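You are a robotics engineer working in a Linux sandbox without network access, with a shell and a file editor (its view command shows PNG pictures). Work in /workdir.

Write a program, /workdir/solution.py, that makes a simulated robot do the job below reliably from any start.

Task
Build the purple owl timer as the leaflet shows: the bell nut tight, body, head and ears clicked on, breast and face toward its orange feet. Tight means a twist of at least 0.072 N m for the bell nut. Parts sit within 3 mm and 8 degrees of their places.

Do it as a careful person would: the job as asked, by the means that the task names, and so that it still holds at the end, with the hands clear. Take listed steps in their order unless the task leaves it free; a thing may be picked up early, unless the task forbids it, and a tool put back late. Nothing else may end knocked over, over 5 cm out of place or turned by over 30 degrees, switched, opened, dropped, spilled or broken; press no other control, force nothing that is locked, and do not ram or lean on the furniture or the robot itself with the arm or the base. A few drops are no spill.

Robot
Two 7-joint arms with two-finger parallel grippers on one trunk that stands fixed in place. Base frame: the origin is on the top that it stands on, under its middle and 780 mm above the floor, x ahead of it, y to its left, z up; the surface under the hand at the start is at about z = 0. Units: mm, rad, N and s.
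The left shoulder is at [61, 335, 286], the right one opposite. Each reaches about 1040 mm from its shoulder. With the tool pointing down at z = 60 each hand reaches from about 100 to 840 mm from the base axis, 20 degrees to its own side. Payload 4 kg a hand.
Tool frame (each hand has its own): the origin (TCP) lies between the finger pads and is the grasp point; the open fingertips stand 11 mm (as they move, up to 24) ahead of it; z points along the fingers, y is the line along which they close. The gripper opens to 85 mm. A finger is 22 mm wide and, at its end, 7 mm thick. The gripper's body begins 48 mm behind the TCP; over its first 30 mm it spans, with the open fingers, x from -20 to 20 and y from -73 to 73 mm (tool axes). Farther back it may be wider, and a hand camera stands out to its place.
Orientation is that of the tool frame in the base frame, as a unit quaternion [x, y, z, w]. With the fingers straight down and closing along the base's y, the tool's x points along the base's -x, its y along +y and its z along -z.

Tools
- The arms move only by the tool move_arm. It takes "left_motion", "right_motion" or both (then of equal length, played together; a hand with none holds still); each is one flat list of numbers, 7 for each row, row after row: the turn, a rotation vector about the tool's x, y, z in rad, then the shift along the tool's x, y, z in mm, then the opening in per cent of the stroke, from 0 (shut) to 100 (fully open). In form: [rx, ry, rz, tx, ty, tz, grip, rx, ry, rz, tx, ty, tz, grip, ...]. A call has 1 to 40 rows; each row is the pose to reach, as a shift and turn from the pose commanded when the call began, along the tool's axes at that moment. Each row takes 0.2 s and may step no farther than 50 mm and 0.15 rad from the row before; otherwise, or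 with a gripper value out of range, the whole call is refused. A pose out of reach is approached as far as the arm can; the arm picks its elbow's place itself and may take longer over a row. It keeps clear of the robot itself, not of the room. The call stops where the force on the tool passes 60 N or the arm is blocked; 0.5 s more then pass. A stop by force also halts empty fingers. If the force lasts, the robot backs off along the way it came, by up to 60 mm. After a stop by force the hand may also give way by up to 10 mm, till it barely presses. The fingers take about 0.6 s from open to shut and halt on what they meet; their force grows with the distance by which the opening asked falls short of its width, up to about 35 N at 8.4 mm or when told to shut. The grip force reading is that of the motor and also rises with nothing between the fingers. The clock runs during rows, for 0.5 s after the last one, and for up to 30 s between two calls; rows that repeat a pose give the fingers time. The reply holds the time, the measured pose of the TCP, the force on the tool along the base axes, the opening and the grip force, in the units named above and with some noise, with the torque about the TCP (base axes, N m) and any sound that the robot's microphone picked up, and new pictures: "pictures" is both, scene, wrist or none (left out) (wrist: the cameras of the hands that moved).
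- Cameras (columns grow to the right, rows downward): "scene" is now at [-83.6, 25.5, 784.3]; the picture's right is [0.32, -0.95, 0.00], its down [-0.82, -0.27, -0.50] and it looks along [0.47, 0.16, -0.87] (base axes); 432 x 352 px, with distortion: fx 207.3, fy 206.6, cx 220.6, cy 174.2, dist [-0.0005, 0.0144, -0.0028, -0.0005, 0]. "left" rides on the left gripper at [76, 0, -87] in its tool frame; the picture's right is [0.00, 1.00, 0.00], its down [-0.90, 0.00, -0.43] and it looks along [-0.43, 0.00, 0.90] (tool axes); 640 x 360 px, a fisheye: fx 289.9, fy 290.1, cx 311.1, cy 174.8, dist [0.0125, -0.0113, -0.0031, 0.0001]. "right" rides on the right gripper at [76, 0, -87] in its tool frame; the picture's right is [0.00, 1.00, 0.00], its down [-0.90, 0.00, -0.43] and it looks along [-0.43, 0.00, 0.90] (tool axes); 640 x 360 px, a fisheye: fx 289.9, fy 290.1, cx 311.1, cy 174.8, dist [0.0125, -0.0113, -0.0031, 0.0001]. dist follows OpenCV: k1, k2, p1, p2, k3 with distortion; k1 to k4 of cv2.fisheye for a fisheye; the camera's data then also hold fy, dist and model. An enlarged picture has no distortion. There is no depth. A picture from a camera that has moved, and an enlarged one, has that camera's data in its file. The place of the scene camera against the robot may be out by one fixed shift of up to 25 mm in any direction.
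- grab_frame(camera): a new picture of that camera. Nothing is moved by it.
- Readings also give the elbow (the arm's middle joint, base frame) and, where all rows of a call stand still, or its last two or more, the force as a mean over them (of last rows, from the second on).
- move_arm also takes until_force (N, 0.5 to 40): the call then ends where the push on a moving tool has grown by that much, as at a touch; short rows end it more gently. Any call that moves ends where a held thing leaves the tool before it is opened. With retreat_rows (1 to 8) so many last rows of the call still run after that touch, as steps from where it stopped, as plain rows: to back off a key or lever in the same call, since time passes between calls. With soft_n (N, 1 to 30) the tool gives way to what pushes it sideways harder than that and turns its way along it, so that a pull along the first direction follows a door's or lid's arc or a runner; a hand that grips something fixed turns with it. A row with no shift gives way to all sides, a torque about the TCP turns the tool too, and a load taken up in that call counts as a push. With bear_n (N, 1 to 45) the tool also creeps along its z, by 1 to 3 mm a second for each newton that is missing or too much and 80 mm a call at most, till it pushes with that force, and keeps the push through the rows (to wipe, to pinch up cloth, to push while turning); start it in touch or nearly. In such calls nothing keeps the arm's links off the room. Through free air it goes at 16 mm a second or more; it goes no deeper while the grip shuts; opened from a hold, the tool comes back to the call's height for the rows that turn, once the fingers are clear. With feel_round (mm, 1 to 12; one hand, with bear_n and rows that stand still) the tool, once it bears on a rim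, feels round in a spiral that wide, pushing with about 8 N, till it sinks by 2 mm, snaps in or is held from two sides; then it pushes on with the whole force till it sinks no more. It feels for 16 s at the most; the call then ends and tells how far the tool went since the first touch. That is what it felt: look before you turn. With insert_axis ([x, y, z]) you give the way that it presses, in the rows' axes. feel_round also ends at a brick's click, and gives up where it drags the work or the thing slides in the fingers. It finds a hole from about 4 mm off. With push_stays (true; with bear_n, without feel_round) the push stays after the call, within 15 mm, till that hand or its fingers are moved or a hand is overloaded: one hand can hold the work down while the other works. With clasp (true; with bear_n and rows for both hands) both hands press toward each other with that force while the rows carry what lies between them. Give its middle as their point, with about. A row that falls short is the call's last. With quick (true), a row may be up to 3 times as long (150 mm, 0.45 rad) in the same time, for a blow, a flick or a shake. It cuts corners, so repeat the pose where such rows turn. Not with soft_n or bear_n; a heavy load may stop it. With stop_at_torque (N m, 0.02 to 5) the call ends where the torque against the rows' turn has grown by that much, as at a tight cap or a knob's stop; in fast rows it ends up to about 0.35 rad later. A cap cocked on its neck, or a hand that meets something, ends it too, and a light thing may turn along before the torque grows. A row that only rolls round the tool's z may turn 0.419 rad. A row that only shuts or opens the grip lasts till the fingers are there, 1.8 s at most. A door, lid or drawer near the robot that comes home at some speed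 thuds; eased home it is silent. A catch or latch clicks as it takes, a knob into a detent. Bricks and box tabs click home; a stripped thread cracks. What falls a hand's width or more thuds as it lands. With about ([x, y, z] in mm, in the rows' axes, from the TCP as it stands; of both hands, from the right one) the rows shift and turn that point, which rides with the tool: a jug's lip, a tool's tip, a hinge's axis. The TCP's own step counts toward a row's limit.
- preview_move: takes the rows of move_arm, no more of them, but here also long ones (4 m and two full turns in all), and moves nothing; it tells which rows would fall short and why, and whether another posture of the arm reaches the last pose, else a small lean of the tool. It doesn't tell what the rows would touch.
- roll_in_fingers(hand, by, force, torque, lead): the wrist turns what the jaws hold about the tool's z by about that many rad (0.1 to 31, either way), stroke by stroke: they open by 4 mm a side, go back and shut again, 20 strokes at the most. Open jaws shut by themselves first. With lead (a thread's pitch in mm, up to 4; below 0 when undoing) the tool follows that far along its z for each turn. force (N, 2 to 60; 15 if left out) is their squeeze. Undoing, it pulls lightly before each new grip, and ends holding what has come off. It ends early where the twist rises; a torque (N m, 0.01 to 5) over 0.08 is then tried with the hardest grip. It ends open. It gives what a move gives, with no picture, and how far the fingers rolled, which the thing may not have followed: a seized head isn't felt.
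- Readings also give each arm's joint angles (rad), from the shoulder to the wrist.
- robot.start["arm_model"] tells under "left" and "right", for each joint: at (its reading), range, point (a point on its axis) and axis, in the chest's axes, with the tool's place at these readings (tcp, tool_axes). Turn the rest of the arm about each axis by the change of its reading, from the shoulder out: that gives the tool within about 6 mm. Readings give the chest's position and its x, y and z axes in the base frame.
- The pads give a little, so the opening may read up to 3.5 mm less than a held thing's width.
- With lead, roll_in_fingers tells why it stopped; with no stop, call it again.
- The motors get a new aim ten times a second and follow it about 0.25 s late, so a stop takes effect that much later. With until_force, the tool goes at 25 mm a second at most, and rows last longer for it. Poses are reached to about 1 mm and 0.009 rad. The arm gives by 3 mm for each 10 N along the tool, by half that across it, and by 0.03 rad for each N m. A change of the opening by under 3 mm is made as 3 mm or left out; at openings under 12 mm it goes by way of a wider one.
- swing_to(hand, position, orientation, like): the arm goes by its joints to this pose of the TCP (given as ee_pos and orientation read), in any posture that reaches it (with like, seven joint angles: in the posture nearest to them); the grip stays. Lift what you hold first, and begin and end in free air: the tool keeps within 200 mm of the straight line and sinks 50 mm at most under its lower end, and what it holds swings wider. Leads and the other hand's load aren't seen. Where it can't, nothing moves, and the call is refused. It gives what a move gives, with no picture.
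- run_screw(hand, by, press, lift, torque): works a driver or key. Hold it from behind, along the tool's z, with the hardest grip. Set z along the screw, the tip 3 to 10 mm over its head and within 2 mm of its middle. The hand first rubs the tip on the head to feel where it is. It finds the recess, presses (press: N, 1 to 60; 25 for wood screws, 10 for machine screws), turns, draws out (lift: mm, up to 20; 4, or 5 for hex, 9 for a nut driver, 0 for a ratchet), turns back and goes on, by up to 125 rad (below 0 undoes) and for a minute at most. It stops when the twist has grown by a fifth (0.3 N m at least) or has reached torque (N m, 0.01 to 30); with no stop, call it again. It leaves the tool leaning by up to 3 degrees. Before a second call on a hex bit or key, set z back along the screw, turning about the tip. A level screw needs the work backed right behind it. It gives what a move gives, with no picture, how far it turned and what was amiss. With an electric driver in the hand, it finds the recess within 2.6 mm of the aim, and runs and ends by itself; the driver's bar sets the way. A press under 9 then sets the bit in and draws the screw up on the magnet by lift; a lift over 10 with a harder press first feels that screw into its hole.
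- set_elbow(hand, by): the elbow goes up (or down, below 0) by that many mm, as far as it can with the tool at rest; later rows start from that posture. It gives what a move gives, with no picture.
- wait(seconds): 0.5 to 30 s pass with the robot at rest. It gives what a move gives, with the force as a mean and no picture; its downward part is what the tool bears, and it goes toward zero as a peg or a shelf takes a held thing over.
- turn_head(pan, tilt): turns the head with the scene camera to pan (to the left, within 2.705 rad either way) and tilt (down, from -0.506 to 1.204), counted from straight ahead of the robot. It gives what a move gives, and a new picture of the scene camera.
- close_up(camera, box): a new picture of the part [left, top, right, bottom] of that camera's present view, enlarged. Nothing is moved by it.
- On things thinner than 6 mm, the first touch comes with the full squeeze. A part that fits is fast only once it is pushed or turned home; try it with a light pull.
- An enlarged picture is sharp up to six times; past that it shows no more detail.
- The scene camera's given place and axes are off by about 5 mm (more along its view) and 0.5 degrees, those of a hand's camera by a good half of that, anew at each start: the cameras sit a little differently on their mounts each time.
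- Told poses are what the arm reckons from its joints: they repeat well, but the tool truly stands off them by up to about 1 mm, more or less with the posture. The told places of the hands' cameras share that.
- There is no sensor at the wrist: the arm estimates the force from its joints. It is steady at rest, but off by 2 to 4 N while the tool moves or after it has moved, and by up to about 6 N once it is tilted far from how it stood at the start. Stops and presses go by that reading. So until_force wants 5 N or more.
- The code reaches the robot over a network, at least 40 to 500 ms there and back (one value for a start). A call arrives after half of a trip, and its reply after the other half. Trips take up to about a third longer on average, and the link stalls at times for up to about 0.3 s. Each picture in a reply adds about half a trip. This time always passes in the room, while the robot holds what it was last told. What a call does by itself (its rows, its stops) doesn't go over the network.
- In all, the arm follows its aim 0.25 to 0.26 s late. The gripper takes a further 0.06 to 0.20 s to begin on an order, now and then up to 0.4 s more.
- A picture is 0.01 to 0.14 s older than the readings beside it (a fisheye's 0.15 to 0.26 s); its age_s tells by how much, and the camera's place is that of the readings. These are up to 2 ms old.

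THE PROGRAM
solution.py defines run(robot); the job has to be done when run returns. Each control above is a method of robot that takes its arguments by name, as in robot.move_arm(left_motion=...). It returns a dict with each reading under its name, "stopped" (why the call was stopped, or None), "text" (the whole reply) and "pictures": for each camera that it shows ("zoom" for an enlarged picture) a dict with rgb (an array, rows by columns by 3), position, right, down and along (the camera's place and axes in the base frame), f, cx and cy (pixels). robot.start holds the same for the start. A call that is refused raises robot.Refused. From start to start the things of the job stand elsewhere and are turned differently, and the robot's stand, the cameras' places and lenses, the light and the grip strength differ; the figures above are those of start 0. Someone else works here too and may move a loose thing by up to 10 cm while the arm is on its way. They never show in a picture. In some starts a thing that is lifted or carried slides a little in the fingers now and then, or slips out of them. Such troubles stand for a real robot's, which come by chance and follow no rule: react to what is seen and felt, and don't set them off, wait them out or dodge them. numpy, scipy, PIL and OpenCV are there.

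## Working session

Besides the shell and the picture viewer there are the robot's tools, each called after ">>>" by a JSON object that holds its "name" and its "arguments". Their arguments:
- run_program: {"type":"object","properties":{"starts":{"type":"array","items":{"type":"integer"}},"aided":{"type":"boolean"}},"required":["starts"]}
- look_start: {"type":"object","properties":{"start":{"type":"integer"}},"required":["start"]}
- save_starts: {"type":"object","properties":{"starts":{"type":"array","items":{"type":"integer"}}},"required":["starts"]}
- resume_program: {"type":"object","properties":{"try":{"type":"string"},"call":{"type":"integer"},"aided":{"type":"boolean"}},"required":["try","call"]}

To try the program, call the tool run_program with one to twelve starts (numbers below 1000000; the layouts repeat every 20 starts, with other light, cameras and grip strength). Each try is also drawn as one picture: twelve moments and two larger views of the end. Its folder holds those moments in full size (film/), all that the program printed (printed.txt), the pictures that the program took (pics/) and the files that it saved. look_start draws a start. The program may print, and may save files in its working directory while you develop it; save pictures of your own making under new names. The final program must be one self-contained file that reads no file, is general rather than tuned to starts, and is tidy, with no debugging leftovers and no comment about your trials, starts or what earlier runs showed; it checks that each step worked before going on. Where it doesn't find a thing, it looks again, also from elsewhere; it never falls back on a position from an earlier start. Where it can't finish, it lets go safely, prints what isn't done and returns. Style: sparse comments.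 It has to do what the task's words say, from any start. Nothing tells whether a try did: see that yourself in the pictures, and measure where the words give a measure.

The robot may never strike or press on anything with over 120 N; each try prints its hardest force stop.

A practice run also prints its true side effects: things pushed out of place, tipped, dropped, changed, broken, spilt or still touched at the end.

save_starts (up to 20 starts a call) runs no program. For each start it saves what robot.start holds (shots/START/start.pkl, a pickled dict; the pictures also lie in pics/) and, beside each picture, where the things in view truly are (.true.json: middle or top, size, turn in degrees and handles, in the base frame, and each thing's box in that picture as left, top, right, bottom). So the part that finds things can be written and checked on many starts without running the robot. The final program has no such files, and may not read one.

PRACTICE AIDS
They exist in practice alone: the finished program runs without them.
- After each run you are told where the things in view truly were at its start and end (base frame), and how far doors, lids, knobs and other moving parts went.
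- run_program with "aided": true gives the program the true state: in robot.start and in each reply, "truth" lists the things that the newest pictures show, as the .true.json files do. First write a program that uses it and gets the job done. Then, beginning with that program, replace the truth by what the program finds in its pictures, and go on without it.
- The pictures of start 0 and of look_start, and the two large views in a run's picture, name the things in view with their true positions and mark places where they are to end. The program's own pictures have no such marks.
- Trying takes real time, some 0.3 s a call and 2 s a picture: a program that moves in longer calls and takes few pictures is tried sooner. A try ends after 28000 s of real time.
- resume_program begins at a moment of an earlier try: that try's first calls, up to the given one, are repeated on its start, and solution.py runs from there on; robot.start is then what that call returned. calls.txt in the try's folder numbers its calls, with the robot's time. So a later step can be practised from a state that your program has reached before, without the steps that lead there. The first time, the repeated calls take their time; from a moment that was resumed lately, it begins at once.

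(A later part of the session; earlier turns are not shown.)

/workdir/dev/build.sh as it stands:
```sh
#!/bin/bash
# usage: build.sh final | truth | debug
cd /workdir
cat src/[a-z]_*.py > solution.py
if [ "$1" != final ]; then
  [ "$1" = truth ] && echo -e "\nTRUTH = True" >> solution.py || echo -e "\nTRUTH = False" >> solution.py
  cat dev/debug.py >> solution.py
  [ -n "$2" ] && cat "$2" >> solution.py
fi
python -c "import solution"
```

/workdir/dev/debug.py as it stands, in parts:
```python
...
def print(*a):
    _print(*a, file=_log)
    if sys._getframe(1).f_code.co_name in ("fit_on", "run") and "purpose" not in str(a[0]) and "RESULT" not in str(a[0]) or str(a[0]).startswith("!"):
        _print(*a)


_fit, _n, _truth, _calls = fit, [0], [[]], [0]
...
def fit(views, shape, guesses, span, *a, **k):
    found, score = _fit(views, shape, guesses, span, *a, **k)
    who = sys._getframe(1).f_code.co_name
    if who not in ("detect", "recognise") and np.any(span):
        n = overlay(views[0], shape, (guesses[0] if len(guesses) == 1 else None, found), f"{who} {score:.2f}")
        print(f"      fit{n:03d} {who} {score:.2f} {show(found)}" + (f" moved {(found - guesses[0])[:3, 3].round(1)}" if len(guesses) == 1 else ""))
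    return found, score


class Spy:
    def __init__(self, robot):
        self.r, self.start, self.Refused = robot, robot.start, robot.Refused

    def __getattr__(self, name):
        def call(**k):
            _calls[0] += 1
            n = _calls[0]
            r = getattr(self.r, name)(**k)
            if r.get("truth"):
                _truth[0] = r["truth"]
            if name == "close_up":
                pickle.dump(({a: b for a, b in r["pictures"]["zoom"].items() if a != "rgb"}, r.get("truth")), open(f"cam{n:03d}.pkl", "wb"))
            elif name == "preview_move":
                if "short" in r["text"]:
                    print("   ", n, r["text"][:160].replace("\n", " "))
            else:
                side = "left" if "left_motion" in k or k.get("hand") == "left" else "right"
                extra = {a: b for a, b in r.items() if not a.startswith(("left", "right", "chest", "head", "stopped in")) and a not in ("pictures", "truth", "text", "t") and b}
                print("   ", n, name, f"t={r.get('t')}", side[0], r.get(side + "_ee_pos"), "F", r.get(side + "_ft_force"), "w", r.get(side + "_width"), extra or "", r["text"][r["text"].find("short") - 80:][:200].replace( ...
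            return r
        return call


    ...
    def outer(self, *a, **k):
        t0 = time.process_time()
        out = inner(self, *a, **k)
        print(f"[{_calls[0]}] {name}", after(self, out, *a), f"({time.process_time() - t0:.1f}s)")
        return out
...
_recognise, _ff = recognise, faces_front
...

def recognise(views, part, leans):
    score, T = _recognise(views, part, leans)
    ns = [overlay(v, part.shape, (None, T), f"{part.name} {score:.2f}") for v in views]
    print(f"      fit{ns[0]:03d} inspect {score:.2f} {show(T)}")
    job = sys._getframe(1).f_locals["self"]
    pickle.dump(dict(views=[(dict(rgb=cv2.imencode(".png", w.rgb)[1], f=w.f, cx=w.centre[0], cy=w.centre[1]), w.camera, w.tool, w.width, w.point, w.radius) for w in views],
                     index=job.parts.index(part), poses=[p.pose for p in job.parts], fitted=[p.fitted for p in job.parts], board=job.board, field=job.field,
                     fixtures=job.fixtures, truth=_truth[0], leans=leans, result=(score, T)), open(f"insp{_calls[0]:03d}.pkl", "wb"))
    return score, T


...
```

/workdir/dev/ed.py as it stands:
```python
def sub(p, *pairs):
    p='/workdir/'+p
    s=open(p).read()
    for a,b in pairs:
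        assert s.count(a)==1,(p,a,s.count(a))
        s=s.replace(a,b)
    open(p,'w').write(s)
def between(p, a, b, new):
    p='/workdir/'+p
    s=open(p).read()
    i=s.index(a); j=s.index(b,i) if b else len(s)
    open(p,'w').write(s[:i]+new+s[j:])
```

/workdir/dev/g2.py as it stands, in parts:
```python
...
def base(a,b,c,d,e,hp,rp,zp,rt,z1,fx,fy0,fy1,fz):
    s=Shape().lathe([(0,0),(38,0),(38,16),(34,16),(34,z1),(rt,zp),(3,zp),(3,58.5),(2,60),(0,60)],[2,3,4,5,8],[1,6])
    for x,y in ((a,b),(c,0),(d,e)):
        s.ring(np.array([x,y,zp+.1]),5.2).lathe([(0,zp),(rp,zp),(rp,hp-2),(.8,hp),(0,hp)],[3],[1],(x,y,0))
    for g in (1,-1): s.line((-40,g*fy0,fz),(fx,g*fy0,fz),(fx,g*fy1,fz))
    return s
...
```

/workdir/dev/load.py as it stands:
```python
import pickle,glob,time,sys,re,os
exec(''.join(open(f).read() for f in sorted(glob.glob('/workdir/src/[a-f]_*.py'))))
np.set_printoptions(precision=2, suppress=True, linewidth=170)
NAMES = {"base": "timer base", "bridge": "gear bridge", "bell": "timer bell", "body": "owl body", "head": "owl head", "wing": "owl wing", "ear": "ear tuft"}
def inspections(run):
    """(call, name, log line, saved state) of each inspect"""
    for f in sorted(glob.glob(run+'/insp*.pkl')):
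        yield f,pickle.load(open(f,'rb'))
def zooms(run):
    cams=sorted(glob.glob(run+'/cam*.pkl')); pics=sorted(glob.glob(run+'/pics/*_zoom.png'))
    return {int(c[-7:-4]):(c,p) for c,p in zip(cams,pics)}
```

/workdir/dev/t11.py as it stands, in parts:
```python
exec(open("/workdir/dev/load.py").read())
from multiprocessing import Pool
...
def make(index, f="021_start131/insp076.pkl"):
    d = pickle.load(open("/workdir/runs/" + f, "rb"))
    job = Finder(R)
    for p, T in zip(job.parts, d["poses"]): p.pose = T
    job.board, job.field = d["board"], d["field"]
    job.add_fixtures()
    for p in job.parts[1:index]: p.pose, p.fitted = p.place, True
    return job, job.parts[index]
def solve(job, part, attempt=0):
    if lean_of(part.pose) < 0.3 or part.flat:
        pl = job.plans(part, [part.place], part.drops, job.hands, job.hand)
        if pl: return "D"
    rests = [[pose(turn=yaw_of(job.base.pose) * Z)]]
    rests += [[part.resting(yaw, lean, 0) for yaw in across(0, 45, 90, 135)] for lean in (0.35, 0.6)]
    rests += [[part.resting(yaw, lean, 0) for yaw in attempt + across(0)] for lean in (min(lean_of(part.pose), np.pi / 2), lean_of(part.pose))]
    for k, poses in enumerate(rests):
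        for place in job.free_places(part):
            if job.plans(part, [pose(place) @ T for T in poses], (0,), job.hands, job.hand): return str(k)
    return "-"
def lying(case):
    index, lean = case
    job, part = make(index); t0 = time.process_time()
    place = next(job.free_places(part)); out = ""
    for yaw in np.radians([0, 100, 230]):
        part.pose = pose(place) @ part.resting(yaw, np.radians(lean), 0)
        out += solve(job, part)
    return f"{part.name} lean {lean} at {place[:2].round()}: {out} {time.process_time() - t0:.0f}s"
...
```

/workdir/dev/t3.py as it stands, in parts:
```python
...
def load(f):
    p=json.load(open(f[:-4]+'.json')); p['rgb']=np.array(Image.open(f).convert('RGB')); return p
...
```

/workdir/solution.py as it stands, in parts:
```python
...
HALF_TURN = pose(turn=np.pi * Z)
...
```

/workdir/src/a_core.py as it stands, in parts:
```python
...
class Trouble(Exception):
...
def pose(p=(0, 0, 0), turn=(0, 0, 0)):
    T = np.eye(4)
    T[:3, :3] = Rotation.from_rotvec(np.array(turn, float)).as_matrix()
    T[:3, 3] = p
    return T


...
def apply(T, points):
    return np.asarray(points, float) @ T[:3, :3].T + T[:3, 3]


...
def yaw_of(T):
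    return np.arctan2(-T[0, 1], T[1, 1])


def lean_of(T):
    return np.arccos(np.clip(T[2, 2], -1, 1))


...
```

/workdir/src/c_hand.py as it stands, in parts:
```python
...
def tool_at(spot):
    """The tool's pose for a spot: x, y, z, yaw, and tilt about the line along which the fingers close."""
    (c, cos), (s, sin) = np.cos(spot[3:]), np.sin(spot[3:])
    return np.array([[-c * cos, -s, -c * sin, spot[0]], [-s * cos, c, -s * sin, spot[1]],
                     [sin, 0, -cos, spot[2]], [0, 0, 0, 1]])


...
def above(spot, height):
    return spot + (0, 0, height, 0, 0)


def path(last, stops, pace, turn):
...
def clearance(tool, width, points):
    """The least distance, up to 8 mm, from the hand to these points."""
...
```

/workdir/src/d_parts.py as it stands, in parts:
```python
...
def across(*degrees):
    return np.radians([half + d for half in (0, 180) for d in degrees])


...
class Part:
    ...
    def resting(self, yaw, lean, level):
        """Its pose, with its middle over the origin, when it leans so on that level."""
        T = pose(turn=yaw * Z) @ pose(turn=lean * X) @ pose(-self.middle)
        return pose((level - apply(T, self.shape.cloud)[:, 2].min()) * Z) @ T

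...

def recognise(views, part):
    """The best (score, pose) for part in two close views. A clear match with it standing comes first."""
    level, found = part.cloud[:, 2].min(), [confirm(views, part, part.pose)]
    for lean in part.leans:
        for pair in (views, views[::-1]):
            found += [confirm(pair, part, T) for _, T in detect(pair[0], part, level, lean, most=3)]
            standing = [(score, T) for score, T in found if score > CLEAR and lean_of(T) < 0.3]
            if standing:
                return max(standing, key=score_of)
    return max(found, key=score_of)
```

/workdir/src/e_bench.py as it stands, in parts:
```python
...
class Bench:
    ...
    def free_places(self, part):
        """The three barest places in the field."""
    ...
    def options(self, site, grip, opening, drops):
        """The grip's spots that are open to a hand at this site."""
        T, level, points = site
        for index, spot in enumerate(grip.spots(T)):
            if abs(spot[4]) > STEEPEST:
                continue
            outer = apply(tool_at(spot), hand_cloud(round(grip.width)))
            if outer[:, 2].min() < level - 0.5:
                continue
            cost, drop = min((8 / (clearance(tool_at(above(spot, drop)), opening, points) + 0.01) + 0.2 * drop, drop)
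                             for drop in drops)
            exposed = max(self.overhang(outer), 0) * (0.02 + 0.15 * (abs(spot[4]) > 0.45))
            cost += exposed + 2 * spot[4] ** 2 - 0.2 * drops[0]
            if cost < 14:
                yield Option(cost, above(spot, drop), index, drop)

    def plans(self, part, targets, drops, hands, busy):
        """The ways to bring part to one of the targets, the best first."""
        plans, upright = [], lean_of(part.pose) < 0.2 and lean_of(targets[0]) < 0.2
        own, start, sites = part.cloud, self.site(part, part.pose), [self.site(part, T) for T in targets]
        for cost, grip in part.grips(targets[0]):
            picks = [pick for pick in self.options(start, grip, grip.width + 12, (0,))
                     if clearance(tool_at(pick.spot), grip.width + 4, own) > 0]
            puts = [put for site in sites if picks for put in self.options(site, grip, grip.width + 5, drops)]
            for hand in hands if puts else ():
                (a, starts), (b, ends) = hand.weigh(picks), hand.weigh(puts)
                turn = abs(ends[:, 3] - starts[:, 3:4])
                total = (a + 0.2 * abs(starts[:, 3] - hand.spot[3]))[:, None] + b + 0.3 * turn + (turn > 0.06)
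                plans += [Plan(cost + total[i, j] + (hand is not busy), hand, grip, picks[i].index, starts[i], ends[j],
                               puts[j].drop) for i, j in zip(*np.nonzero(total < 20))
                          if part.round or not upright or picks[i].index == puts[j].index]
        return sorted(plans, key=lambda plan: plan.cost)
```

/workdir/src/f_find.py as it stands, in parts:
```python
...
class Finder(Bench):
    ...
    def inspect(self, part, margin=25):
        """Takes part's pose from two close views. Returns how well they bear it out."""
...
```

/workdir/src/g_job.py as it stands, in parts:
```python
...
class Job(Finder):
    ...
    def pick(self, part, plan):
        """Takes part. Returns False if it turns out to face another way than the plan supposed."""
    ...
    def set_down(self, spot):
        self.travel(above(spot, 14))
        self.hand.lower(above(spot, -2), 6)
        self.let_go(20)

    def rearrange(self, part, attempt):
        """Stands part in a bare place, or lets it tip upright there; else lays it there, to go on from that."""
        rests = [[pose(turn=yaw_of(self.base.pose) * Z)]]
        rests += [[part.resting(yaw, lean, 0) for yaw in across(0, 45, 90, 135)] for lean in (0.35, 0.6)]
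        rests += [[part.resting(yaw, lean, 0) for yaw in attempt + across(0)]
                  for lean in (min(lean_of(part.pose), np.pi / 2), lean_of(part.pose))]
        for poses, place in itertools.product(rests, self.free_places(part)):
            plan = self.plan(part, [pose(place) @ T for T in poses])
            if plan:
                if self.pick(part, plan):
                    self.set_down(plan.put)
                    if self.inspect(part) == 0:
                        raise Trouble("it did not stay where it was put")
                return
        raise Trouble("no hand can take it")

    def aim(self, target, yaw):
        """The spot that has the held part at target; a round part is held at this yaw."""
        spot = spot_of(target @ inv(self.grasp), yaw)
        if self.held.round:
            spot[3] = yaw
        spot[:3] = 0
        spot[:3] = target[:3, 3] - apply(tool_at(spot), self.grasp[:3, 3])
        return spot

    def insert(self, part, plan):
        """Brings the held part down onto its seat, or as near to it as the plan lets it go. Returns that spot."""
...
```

```bash
cd /workdir && grep -n -E " wing|wing:" runs/021_start128/log.txt | grep -v swing_to | cut -c1-230 | sed -n 3,26p; sed -n 62,112p runs/021_start128/log.txt | cut -c1-200
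```

```text
3523:[4434] plan wing 6.0 left [435.89  16.72  94.15  -3.11   0.  ] [397.35 159.25 126.15  -3.14   0.  ] 0 (6, np.float64(38.0), np.float64(0.0), 0, 4) (0.2s)
3526:[4436] measure wing True [435.5  18.7  35.9] yaw 0.3 lean 0.0 TRUE c [435.0, 17.0, 59.0] foot 36.0 yaw 0 tilt 0 (0.8s)
3531:[4440] in_hand wing gain 0 off [] thinks [435.5  18.6  35.9] yaw 0.3 lean 0.0 TRUE c [435.0, 18.0, 59.0] foot 36.0 yaw 0 tilt 1 (0.9s)
3534:DROP wing at row 9 of 14 [388.34 109.96 178.93  -3.14   0.  ]
3535:Fitting the wing: dropped on purpose.
3544:[4453] inspect wing 0.00 [379.1 126.7 120.8] yaw 0.3 lean 0.1 TRUE c [445.0, 60.0, 39.0] foot 36.0 yaw -65 tilt 90 (4.9s)
3549:[4462] inspect wing 0.57 [422.4  68.   37.1] yaw 114.3 lean 88.2 TRUE c [445.0, 60.0, 39.0] foot 36.0 yaw -65 tilt 90 (5.1s)
3550:[4462] find wing True [422.4  68.   37.1] yaw 114.3 lean 88.2 TRUE c [445.0, 60.0, 39.0] foot 36.0 yaw -65 tilt 90 (14.0s)
3551:[4462] plan wing NONE (0.8s)
3552:[4462] plan wing NONE (0.7s)
3553:[4462] plan wing NONE (0.7s)
3554:[4462] plan wing NONE (0.5s)
3555:[4463] plan wing 12.1 left [449.39  59.44  60.37  -3.45   0.03] [315.18 189.64  61.25  -4.71   0.  ] 0 (26, 22, np.float64(1.5707963267948966), -7, 1.5) (0.6s)
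3558:[4465] measure wing True [421.9  68.1  37.1] yaw 114.2 lean 88.2 TRUE c [445.0, 60.0, 39.0] foot 36.0 yaw -65 tilt 90 (0.8s)
3563:[4469] in_hand wing gain 0 off [] thinks [421.8  67.9  37.1] yaw 114.2 lean 88.2 TRUE c [445.0, 60.0, 39.0] foot 36.0 yaw 172 tilt 90 (0.8s)
3571:[4479] inspect wing 0.53 [315.7 219.   38.6] yaw 137.1 lean 91.6 TRUE c [316.0, 195.0, 39.0] foot 36.0 yaw 236 tilt 90 (3.6s)
3572:[4480] plan wing 14.6 left [316.13 191.23  60.75  -4.7   -0.55] [397.26 182.13  95.    -4.71   1.05] 0 (26, 22, np.float64(1.0471975511965976), 7, 1.5) (0.9s)
3575:[4482] measure wing True [316.3 219.5  38.6] yaw 137.2 lean 91.6 TRUE c [316.0, 195.0, 39.0] foot 36.0 yaw 236 tilt 90 (0.8s)
3580:[4486] in_hand wing gain 0 off [] thinks [317.  219.5  38.6] yaw 137.2 lean 91.6 TRUE c [318.0, 195.0, 39.0] foot 36.0 yaw 95 tilt 90 (0.8s)
3584:[4489] in_hand wing gain 0 off [] thinks [397.5 128.4 118.7] yaw 1.6 lean 0.5 TRUE c [398.0, 130.0, 143.0] foot 120.0 yaw 0 tilt 1 (0.2s)
3588:[4492] in_hand wing gain 0 off [] thinks [395.5 159.1 108.7] yaw -0.3 lean 2.9 TRUE c [396.0, 160.0, 132.0] foot 109.0 yaw -1 tilt 2 (0.2s)
3591:[4494] insert wing left [-0.6 -1.2 -0.6] (0.4s)
3598:[4499] sits wing True TRUE c [395.0, 158.0, 91.0] foot 68.0 yaw -1 tilt 0 (0.3s)
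3599:RESULT wing True
    61 swing_to t=143.7 r [330.5, -430.2, 400.4] F [1.2, 0.3, -0.1] w 29.5  
    63 move_arm t=150.3 r [392.5, 135.1, 149.2] F [0.8, 1.8, -2.7] w 85.3  
    66 move_arm t=154.4 r [395.1, 135.1, 149.8] F [0.6, 1.3, 0.1] w 85.3  
      fit006 inspect 0.26 [397.9 144.1  62.5] yaw 0.2 lean 98.5
[67] inspect white gear 0.00 [394.4 134.7  96.9] yaw -23.6 lean 0.2 TRUE c [377.0, 155.0, 43.0] foot 36.0 yaw -25 tilt 0 (3.7s)
    69 move_arm t=161.2 r [395.2, 134.8, 281.2] F [1.9, 0.6, -0.1] w 85.3  
    72 move_arm t=165.7 r [378.5, 154.7, 136.6] F [0.6, -0.3, 0.6] w 85.3  
    75 move_arm t=169.5 r [378.0, 154.6, 136.4] F [0.9, 1.5, 0.7] w 85.3  
      fit008 inspect 0.58 [378.6 154.2  35.2] yaw -0.0 lean 1.5
[76] inspect white gear 0.58 [378.6 154.2  35.9] yaw -0.0 lean 0.0 TRUE c [377.0, 155.0, 43.0] foot 36.0 yaw -25 tilt 0 (1.5s)
[76] find white gear True [378.6 154.2  35.9] yaw -0.0 lean 0.0 TRUE c [377.0, 155.0, 43.0] foot 36.0 yaw -25 tilt 0 (6.2s)
[76] plan white gear NONE (1.8s)
[76] plan white gear NONE (2.0s)
[76] plan white gear NONE (2.2s)
[76] plan white gear NONE (1.8s)
[76] plan white gear NONE (0.5s)
[76] plan white gear NONE (0.5s)
[76] plan white gear NONE (0.5s)
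[76] plan white gear NONE (1.8s)
[76] plan white gear NONE (1.8s)
[76] plan white gear NONE (1.7s)
Fitting the white gear: no hand can take it.
    77 move_arm t=187.1 r [378.1, 154.6, 136.5] F [0.7, 1.5, 0.7] w 85.3  
    78 move_arm t=188.5 r [378.2, 154.4, 176.5] F [1.4, 1.2, -1.1] w 85.3  
    79 move_arm t=189.8 r [379.5, 154.4, 281.0] F [0.6, 0.9, -0.3] w 85.3  
    80 move_arm t=193.3 r [328.4, -430.2, 400.0] F [-0.4, 1.7, 0.3] w 85.3  
    81 swing_to t=200.2 r [329.7, -430.1, 400.0] F [-1.9, 1.2, -2.2] w 85.3  
    83 move_arm t=206.4 r [380.1, 153.2, 133.0] F [-1.2, -0.3, -2.0] w 85.3  
    86 move_arm t=210.5 r [378.8, 154.2, 136.6] F [0.4, -0.8, -0.1] w 85.3  
      fit010 inspect 0.59 [378.5 154.2  35. ] yaw -0.0 lean 1.2
[87] inspect white gear 0.59 [378.5 154.2  35.9] yaw -0.0 lean 0.0 TRUE c [377.0, 155.0, 43.0] foot 36.0 yaw -25 tilt 0 (1.7s)
[87] find white gear True [378.5 154.2  35.9] yaw -0.0 lean 0.0 TRUE c [377.0, 155.0, 43.0] foot 36.0 yaw -25 tilt 0 (1.7s)
[87] plan white gear NONE (2.2s)
[87] plan white gear NONE (2.5s)
[87] plan white gear NONE (2.5s)
[87] plan white gear NONE (2.4s)
[87] plan white gear NONE (0.8s)
[87] plan white gear NONE (0.7s)
[87] plan white gear NONE (0.8s)
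[87] plan white gear NONE (2.4s)
[87] plan white gear NONE (2.2s)
[87] plan white gear NONE (1.9s)
Fitting the white gear: no hand can take it.
    88 move_arm t=232.1 r [378.8, 154.2, 136.7] F [0.5, -0.8, -0.2] w 85.3  
    89 move_arm t=233.5 r [378.9, 153.9, 176.9] F [2.5, -1.3, -1.6] w 85.3  
    90 move_arm t=234.9 r [378.8, 153.8, 281.1] F [0.2, 0.4, -0.4] w 85.3  
    91 move_arm t=239.2 r [333.8, -430.2, 398.5] F [-1.9, -0.4, -0.2] w 85.3  
    92 swing_to t=246.8 r [329.9, -430.4, 399.5] F [1.2, -0.2, -0.3] w 85.3  
    94 move_arm t=253.0 r [380.4, 154.8, 135.9] F [-0.1, -0.5, -3.3] w 85.3  
    97 move_arm t=257.1 r [378.3, 153.6, 136.2] F [1.2, 0.1, -0.2] w 85.3  
      fit012 inspect 0.54 [378.7 154.3  35.1] yaw 0.0 lean 2.9
```

```bash
cd /workdir && python - <<'EOF'
import sys; sys.path.insert(0, "dev")
from ed import *
sub("src/e_bench.py",
("grip.width + 4, own)", "grip.width + 8, own)"),
('''            if outer[:, 2].min() < level - 0.5:
                continue
            cost, drop = min((8 / (clearance(tool_at(above(spot, drop)), opening, points) + 0.01) + 0.2 * drop, drop)
                             for drop in drops)
''', '''            cost, drop = min([(8 / (clearance(tool_at(above(spot, drop)), opening, points) + 0.01) + 0.2 * drop, drop)
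                              for drop in drops if outer[:, 2].min() + drop > level - 0.5], default=(np.inf, 0))
'''))
between("src/g_job.py", "    def rearrange(", "    def aim(", '''    def stages(self, part, attempt):
        """Sets of poses to bring part to, the most helpful first, with the heights to let it go at."""
        yield [pose(turn=yaw_of(self.base.pose) * Z)], (0,)
        for lean in () if part.flat else (0.35, 0.6):  # from these it tips upright
            yield [part.resting(yaw, lean, 0) for yaw in across(0, 45, 90, 135)], (0,)
        if lean_of(part.pose) > 2:
            yield [part.resting(yaw, 1.7, 0) for yaw in across(0, 45, 90, 135)], (0, 4, 8)
        yield [part.resting(2 * attempt, lean_of(part.pose), 0)], (0, 4)

    def rearrange(self, part, attempt):
        """Brings part to a bare place, and as near to standing as one move allows."""
        for (poses, drops), place in itertools.product(self.stages(part, attempt), self.free_places(part)):
            plan = self.plan(part, [pose(place) @ T for T in poses], drops)
            if plan:
                if self.pick(part, plan):
                    self.set_down(plan.put)
                    if self.inspect(part) == 0:
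                        raise Trouble("it did not stay where it was put")
                return
        raise Trouble("no hand can take it")

''')
between("dev/t11.py", "    rests = [[pose", "def lying", '''    for k, (poses, drops) in enumerate(Job.stages(job, part, attempt)):
        for place in job.free_places(part):
            pl = job.plans(part, [pose(place) @ T for T in poses], drops, job.hands, job.hand)
            if pl: return f"{np.degrees(lean_of(poses[0])):.0f}({pl[0].cost:.0f},{pl[0].drop}) "
    return "- "
''')
sub("dev/load.py", ("[a-f]_", "[a-g]_"))
EOF
time timeout 560 python dev/t11.py
```

```text
red gear lean 98 at [295. 145.]: 20(19,0) 20(14,0) 20(14,0)  4s
gold gear lean 109 at [295. 145.]: 34(14,0) 34(13,0) 34(12,0)  5s
gold gear lean 180 at [295. 145.]: 97(10,0) 97(11,8) 97(10,8)  11s
spring barrel lean 95 at [285. 145.]: 20(8,0) 20(9,0) 20(8,0)  5s
spring barrel lean 180 at [285. 145.]: 97(8,4) 97(9,4) 97(8,0)  10s
bridge lean 180 at [245. 145.]: 180(5,0) 97(9,0) 180(7,0)  10s
bell lean 180 at [285. 155.]: 97(8,0) 97(9,0) 97(9,0)  7s
bell nut lean 90 at [295. 145.]: 20(20,0) 20(16,0) 20(11,0)  5s
bell nut lean 180 at [295. 145.]: 97(14,4) 97(15,4) 97(16,4)  6s
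body lean 109 at [235. 165.]: 0(12,0) 0(20,0) 20(19,0)  3s
body lean 180 at [235. 165.]: - - -  23s
wing lean 90 at [285. 145.]: 90(5,0) 90(7,0) 0(27,0)  5s
head lean 94 at [275. 165.]: 20(11,0) 0(20,0) 0(18,0)  6s
head lean 170 at [275. 165.]: 97(8,0) 97(8,0) 97(9,0)  37s
ear lean 90 at [275. 135.]: 90(4,0) 34(12,0) 34(13,0)  12s
red gear near base: - - - - 0(17,0)  95s
spring barrel near base: DDD0(13,0) D 23s
bridge near base: - - - - D 204s
bell near base: DDDDD 24s
bell nut near base: - - - - D 241s
wing near base: 0(14,0) - - 0(17,0) 0(17,0)  20s
head near base: DDDDD 1s
real	9m20.017s
user	0m0.702s
sys	0m0.097s
```

```bash
cd /workdir && python - <<'EOF'
import sys; sys.path.insert(0, "dev")
from ed import *
sub("dev/debug.py",
("def recognise(views, part, leans):\n    score, T = _recognise(views, part, leans)", "def recognise(views, part):\n    score, T = _recognise(views, part)"),
("leans=leans, ", ""),
('not in ("detect", "recognise")', 'not in ("detect", "confirm")'),
('''            n = _calls[0]
''', '''            n = _calls[0]
            if n > CAP and name == "close_up":
                raise TimeoutError("call cap")
'''),
("class Spy:", "CAP = 900\n\n\nclass Spy:"))
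EOF
dev/build.sh debug && python -m pyflakes solution.py 2>/dev/null | head; cat > /tmp/t.py <<'EOF'
exec(open("/workdir/dev/t11.py").read().split("if __name__")[0])
for f in ("021_start131/insp076.pkl", "021_start132/insp077.pkl", "021_start129/insp076.pkl"):
    out = []
    for index in range(1, 14):
        job, part = make(index, f)
        if part.flat and part.pose[:3, 0] @ part.place[:3, 0] < 0: part.pose = part.pose @ HALF_TURN
        t0 = time.process_time()
        pl = job.plans(part, [part.place], part.drops, job.hands, job.hand)
        out.append(f"{part.name[:6]} {pl[0].cost:.1f}/{np.degrees(pl[0].grip.angle):.0f}/{pl[0].drop}/{time.process_time()-t0:.1f}s" if pl else part.name + " NONE")
    print(out)
EOF
python /tmp/t.py; time python dev/t5.py $(ls runs/018_*/survey.pkl | head -3) 2>&1 | tail -20
```

```text
['white  8.3/0/5/5.4s', 'red ge 8.2/0/13/3.5s', 'gold g 6.9/0/13/3.5s', 'spring 4.3/0/12/3.4s', 'bridge 3.8/0/0/0.4s', 'bell 4.3/0/0/4.2s', 'bell n 7.0/0/0/0.3s', 'body 2.5/0/0/1.4s', 'wing 6.8/0/0/0.2s', 'wing 6.6/0/0/0.2s', 'head 6.9/-6/0/0.2s', 'ear 7.0/0/0/6.1s', 'ear 6.7/0/0/6.4s']
['white gear NONE', 'red ge 10.8/12/13/3.2s', 'gold g 6.8/0/13/3.0s', 'spring 4.3/0/12/3.2s', 'bridge 3.8/0/0/0.3s', 'bell 3.3/0/0/3.1s', 'bell n 5.5/0/0/0.2s', 'body 4.2/0/0/1.0s', 'wing 6.6/0/0/0.1s', 'wing 6.8/0/0/0.1s', 'head 7.4/0/0/0.1s', 'ear 6.5/0/0/6.4s', 'ear 6.8/0/0/5.8s']
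['white gear NONE', 'red ge 8.2/0/13/3.2s', 'gold g 6.8/0/13/3.6s', 'spring 4.3/0/12/3.3s', 'bridge 3.8/0/0/0.3s', 'bell 4.3/0/0/3.5s', 'bell n 7.0/0/0/0.3s', 'body 2.5/0/0/1.5s', 'wing 6.8/0/0/0.1s', 'wing 7.7/0/0/0.2s', 'head 6.3/0/0/0.2s', 'ear 7.0/0/0/6.2s', 'ear 6.7/0/0/7.2s']
runs/018_start42/survey.pkl [0.15 0.22] (np.float32(0.04), 'head')
runs/018_start41/survey.pkl [0.05 0.16] (np.float32(0.05), 'ear')
runs/018_start48/survey.pkl [0.13 0.26] (np.float32(0.06), 'ear')
[69, 86, 74]
[[], [], []]
white gear    true 60 62 61 | other part 31 30 34 gear bridge | ghost 51 32 44
red gear      true 59 67 60 | other part 18 19 18 ear tuft | ghost  0  0  0
gold gear     true 57 63 46 | other part 42 43 42 bell nut | ghost 46 50 54
spring barrel true 63 72 65 | other part 25 19 36 timer bell | ghost 20 32 28
bridge        true 60 62 61 | other part 23 22 19 bell nut | ghost 12 12 11
bell          true 63 72 69 | other part 33 27 25 spring barrel | ghost 18 23 26
bell nut      true 70 68 62 | other part 38 43 44 gold gear | ghost 23 26 24
body          true 69 72 68 | other part 28 29 27 owl head | ghost  6 14  5
wing          true 51 52 53 | other part 18 23 20 spring barrel | ghost 35 35 29
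head          true 54 53 45 | other part  9 13  0 timer bell | ghost 11 15 12
ear           true 49 44 34 | other part 26 31 28 bell nut | ghost  0 31 24
real	2m25.600s
user	3m45.279s
sys	0m0.583s
```

```bash
cd /workdir && python - <<'EOF'
exec(open("/workdir/dev/t11.py").read().split("if __name__")[0])
for f in ("021_start132/insp077.pkl", "021_start129/insp076.pkl"):
    job, part = make(1, f); print(part.pose[:3, 3], np.degrees(lean_of(part.pose)))
    part.pose = pose((*apply(part.pose, part.middle)[:2], job.board))
    print(job.plans(part, [part.place], part.drops, job.hands, job.hand)[0].cost)
EOF
```

```text
[325.98 220.78  48.66] 172.94217001423038
8.320888233005844
[299.   143.67  48.92] 170.77705302406326
8.32034189807705
```

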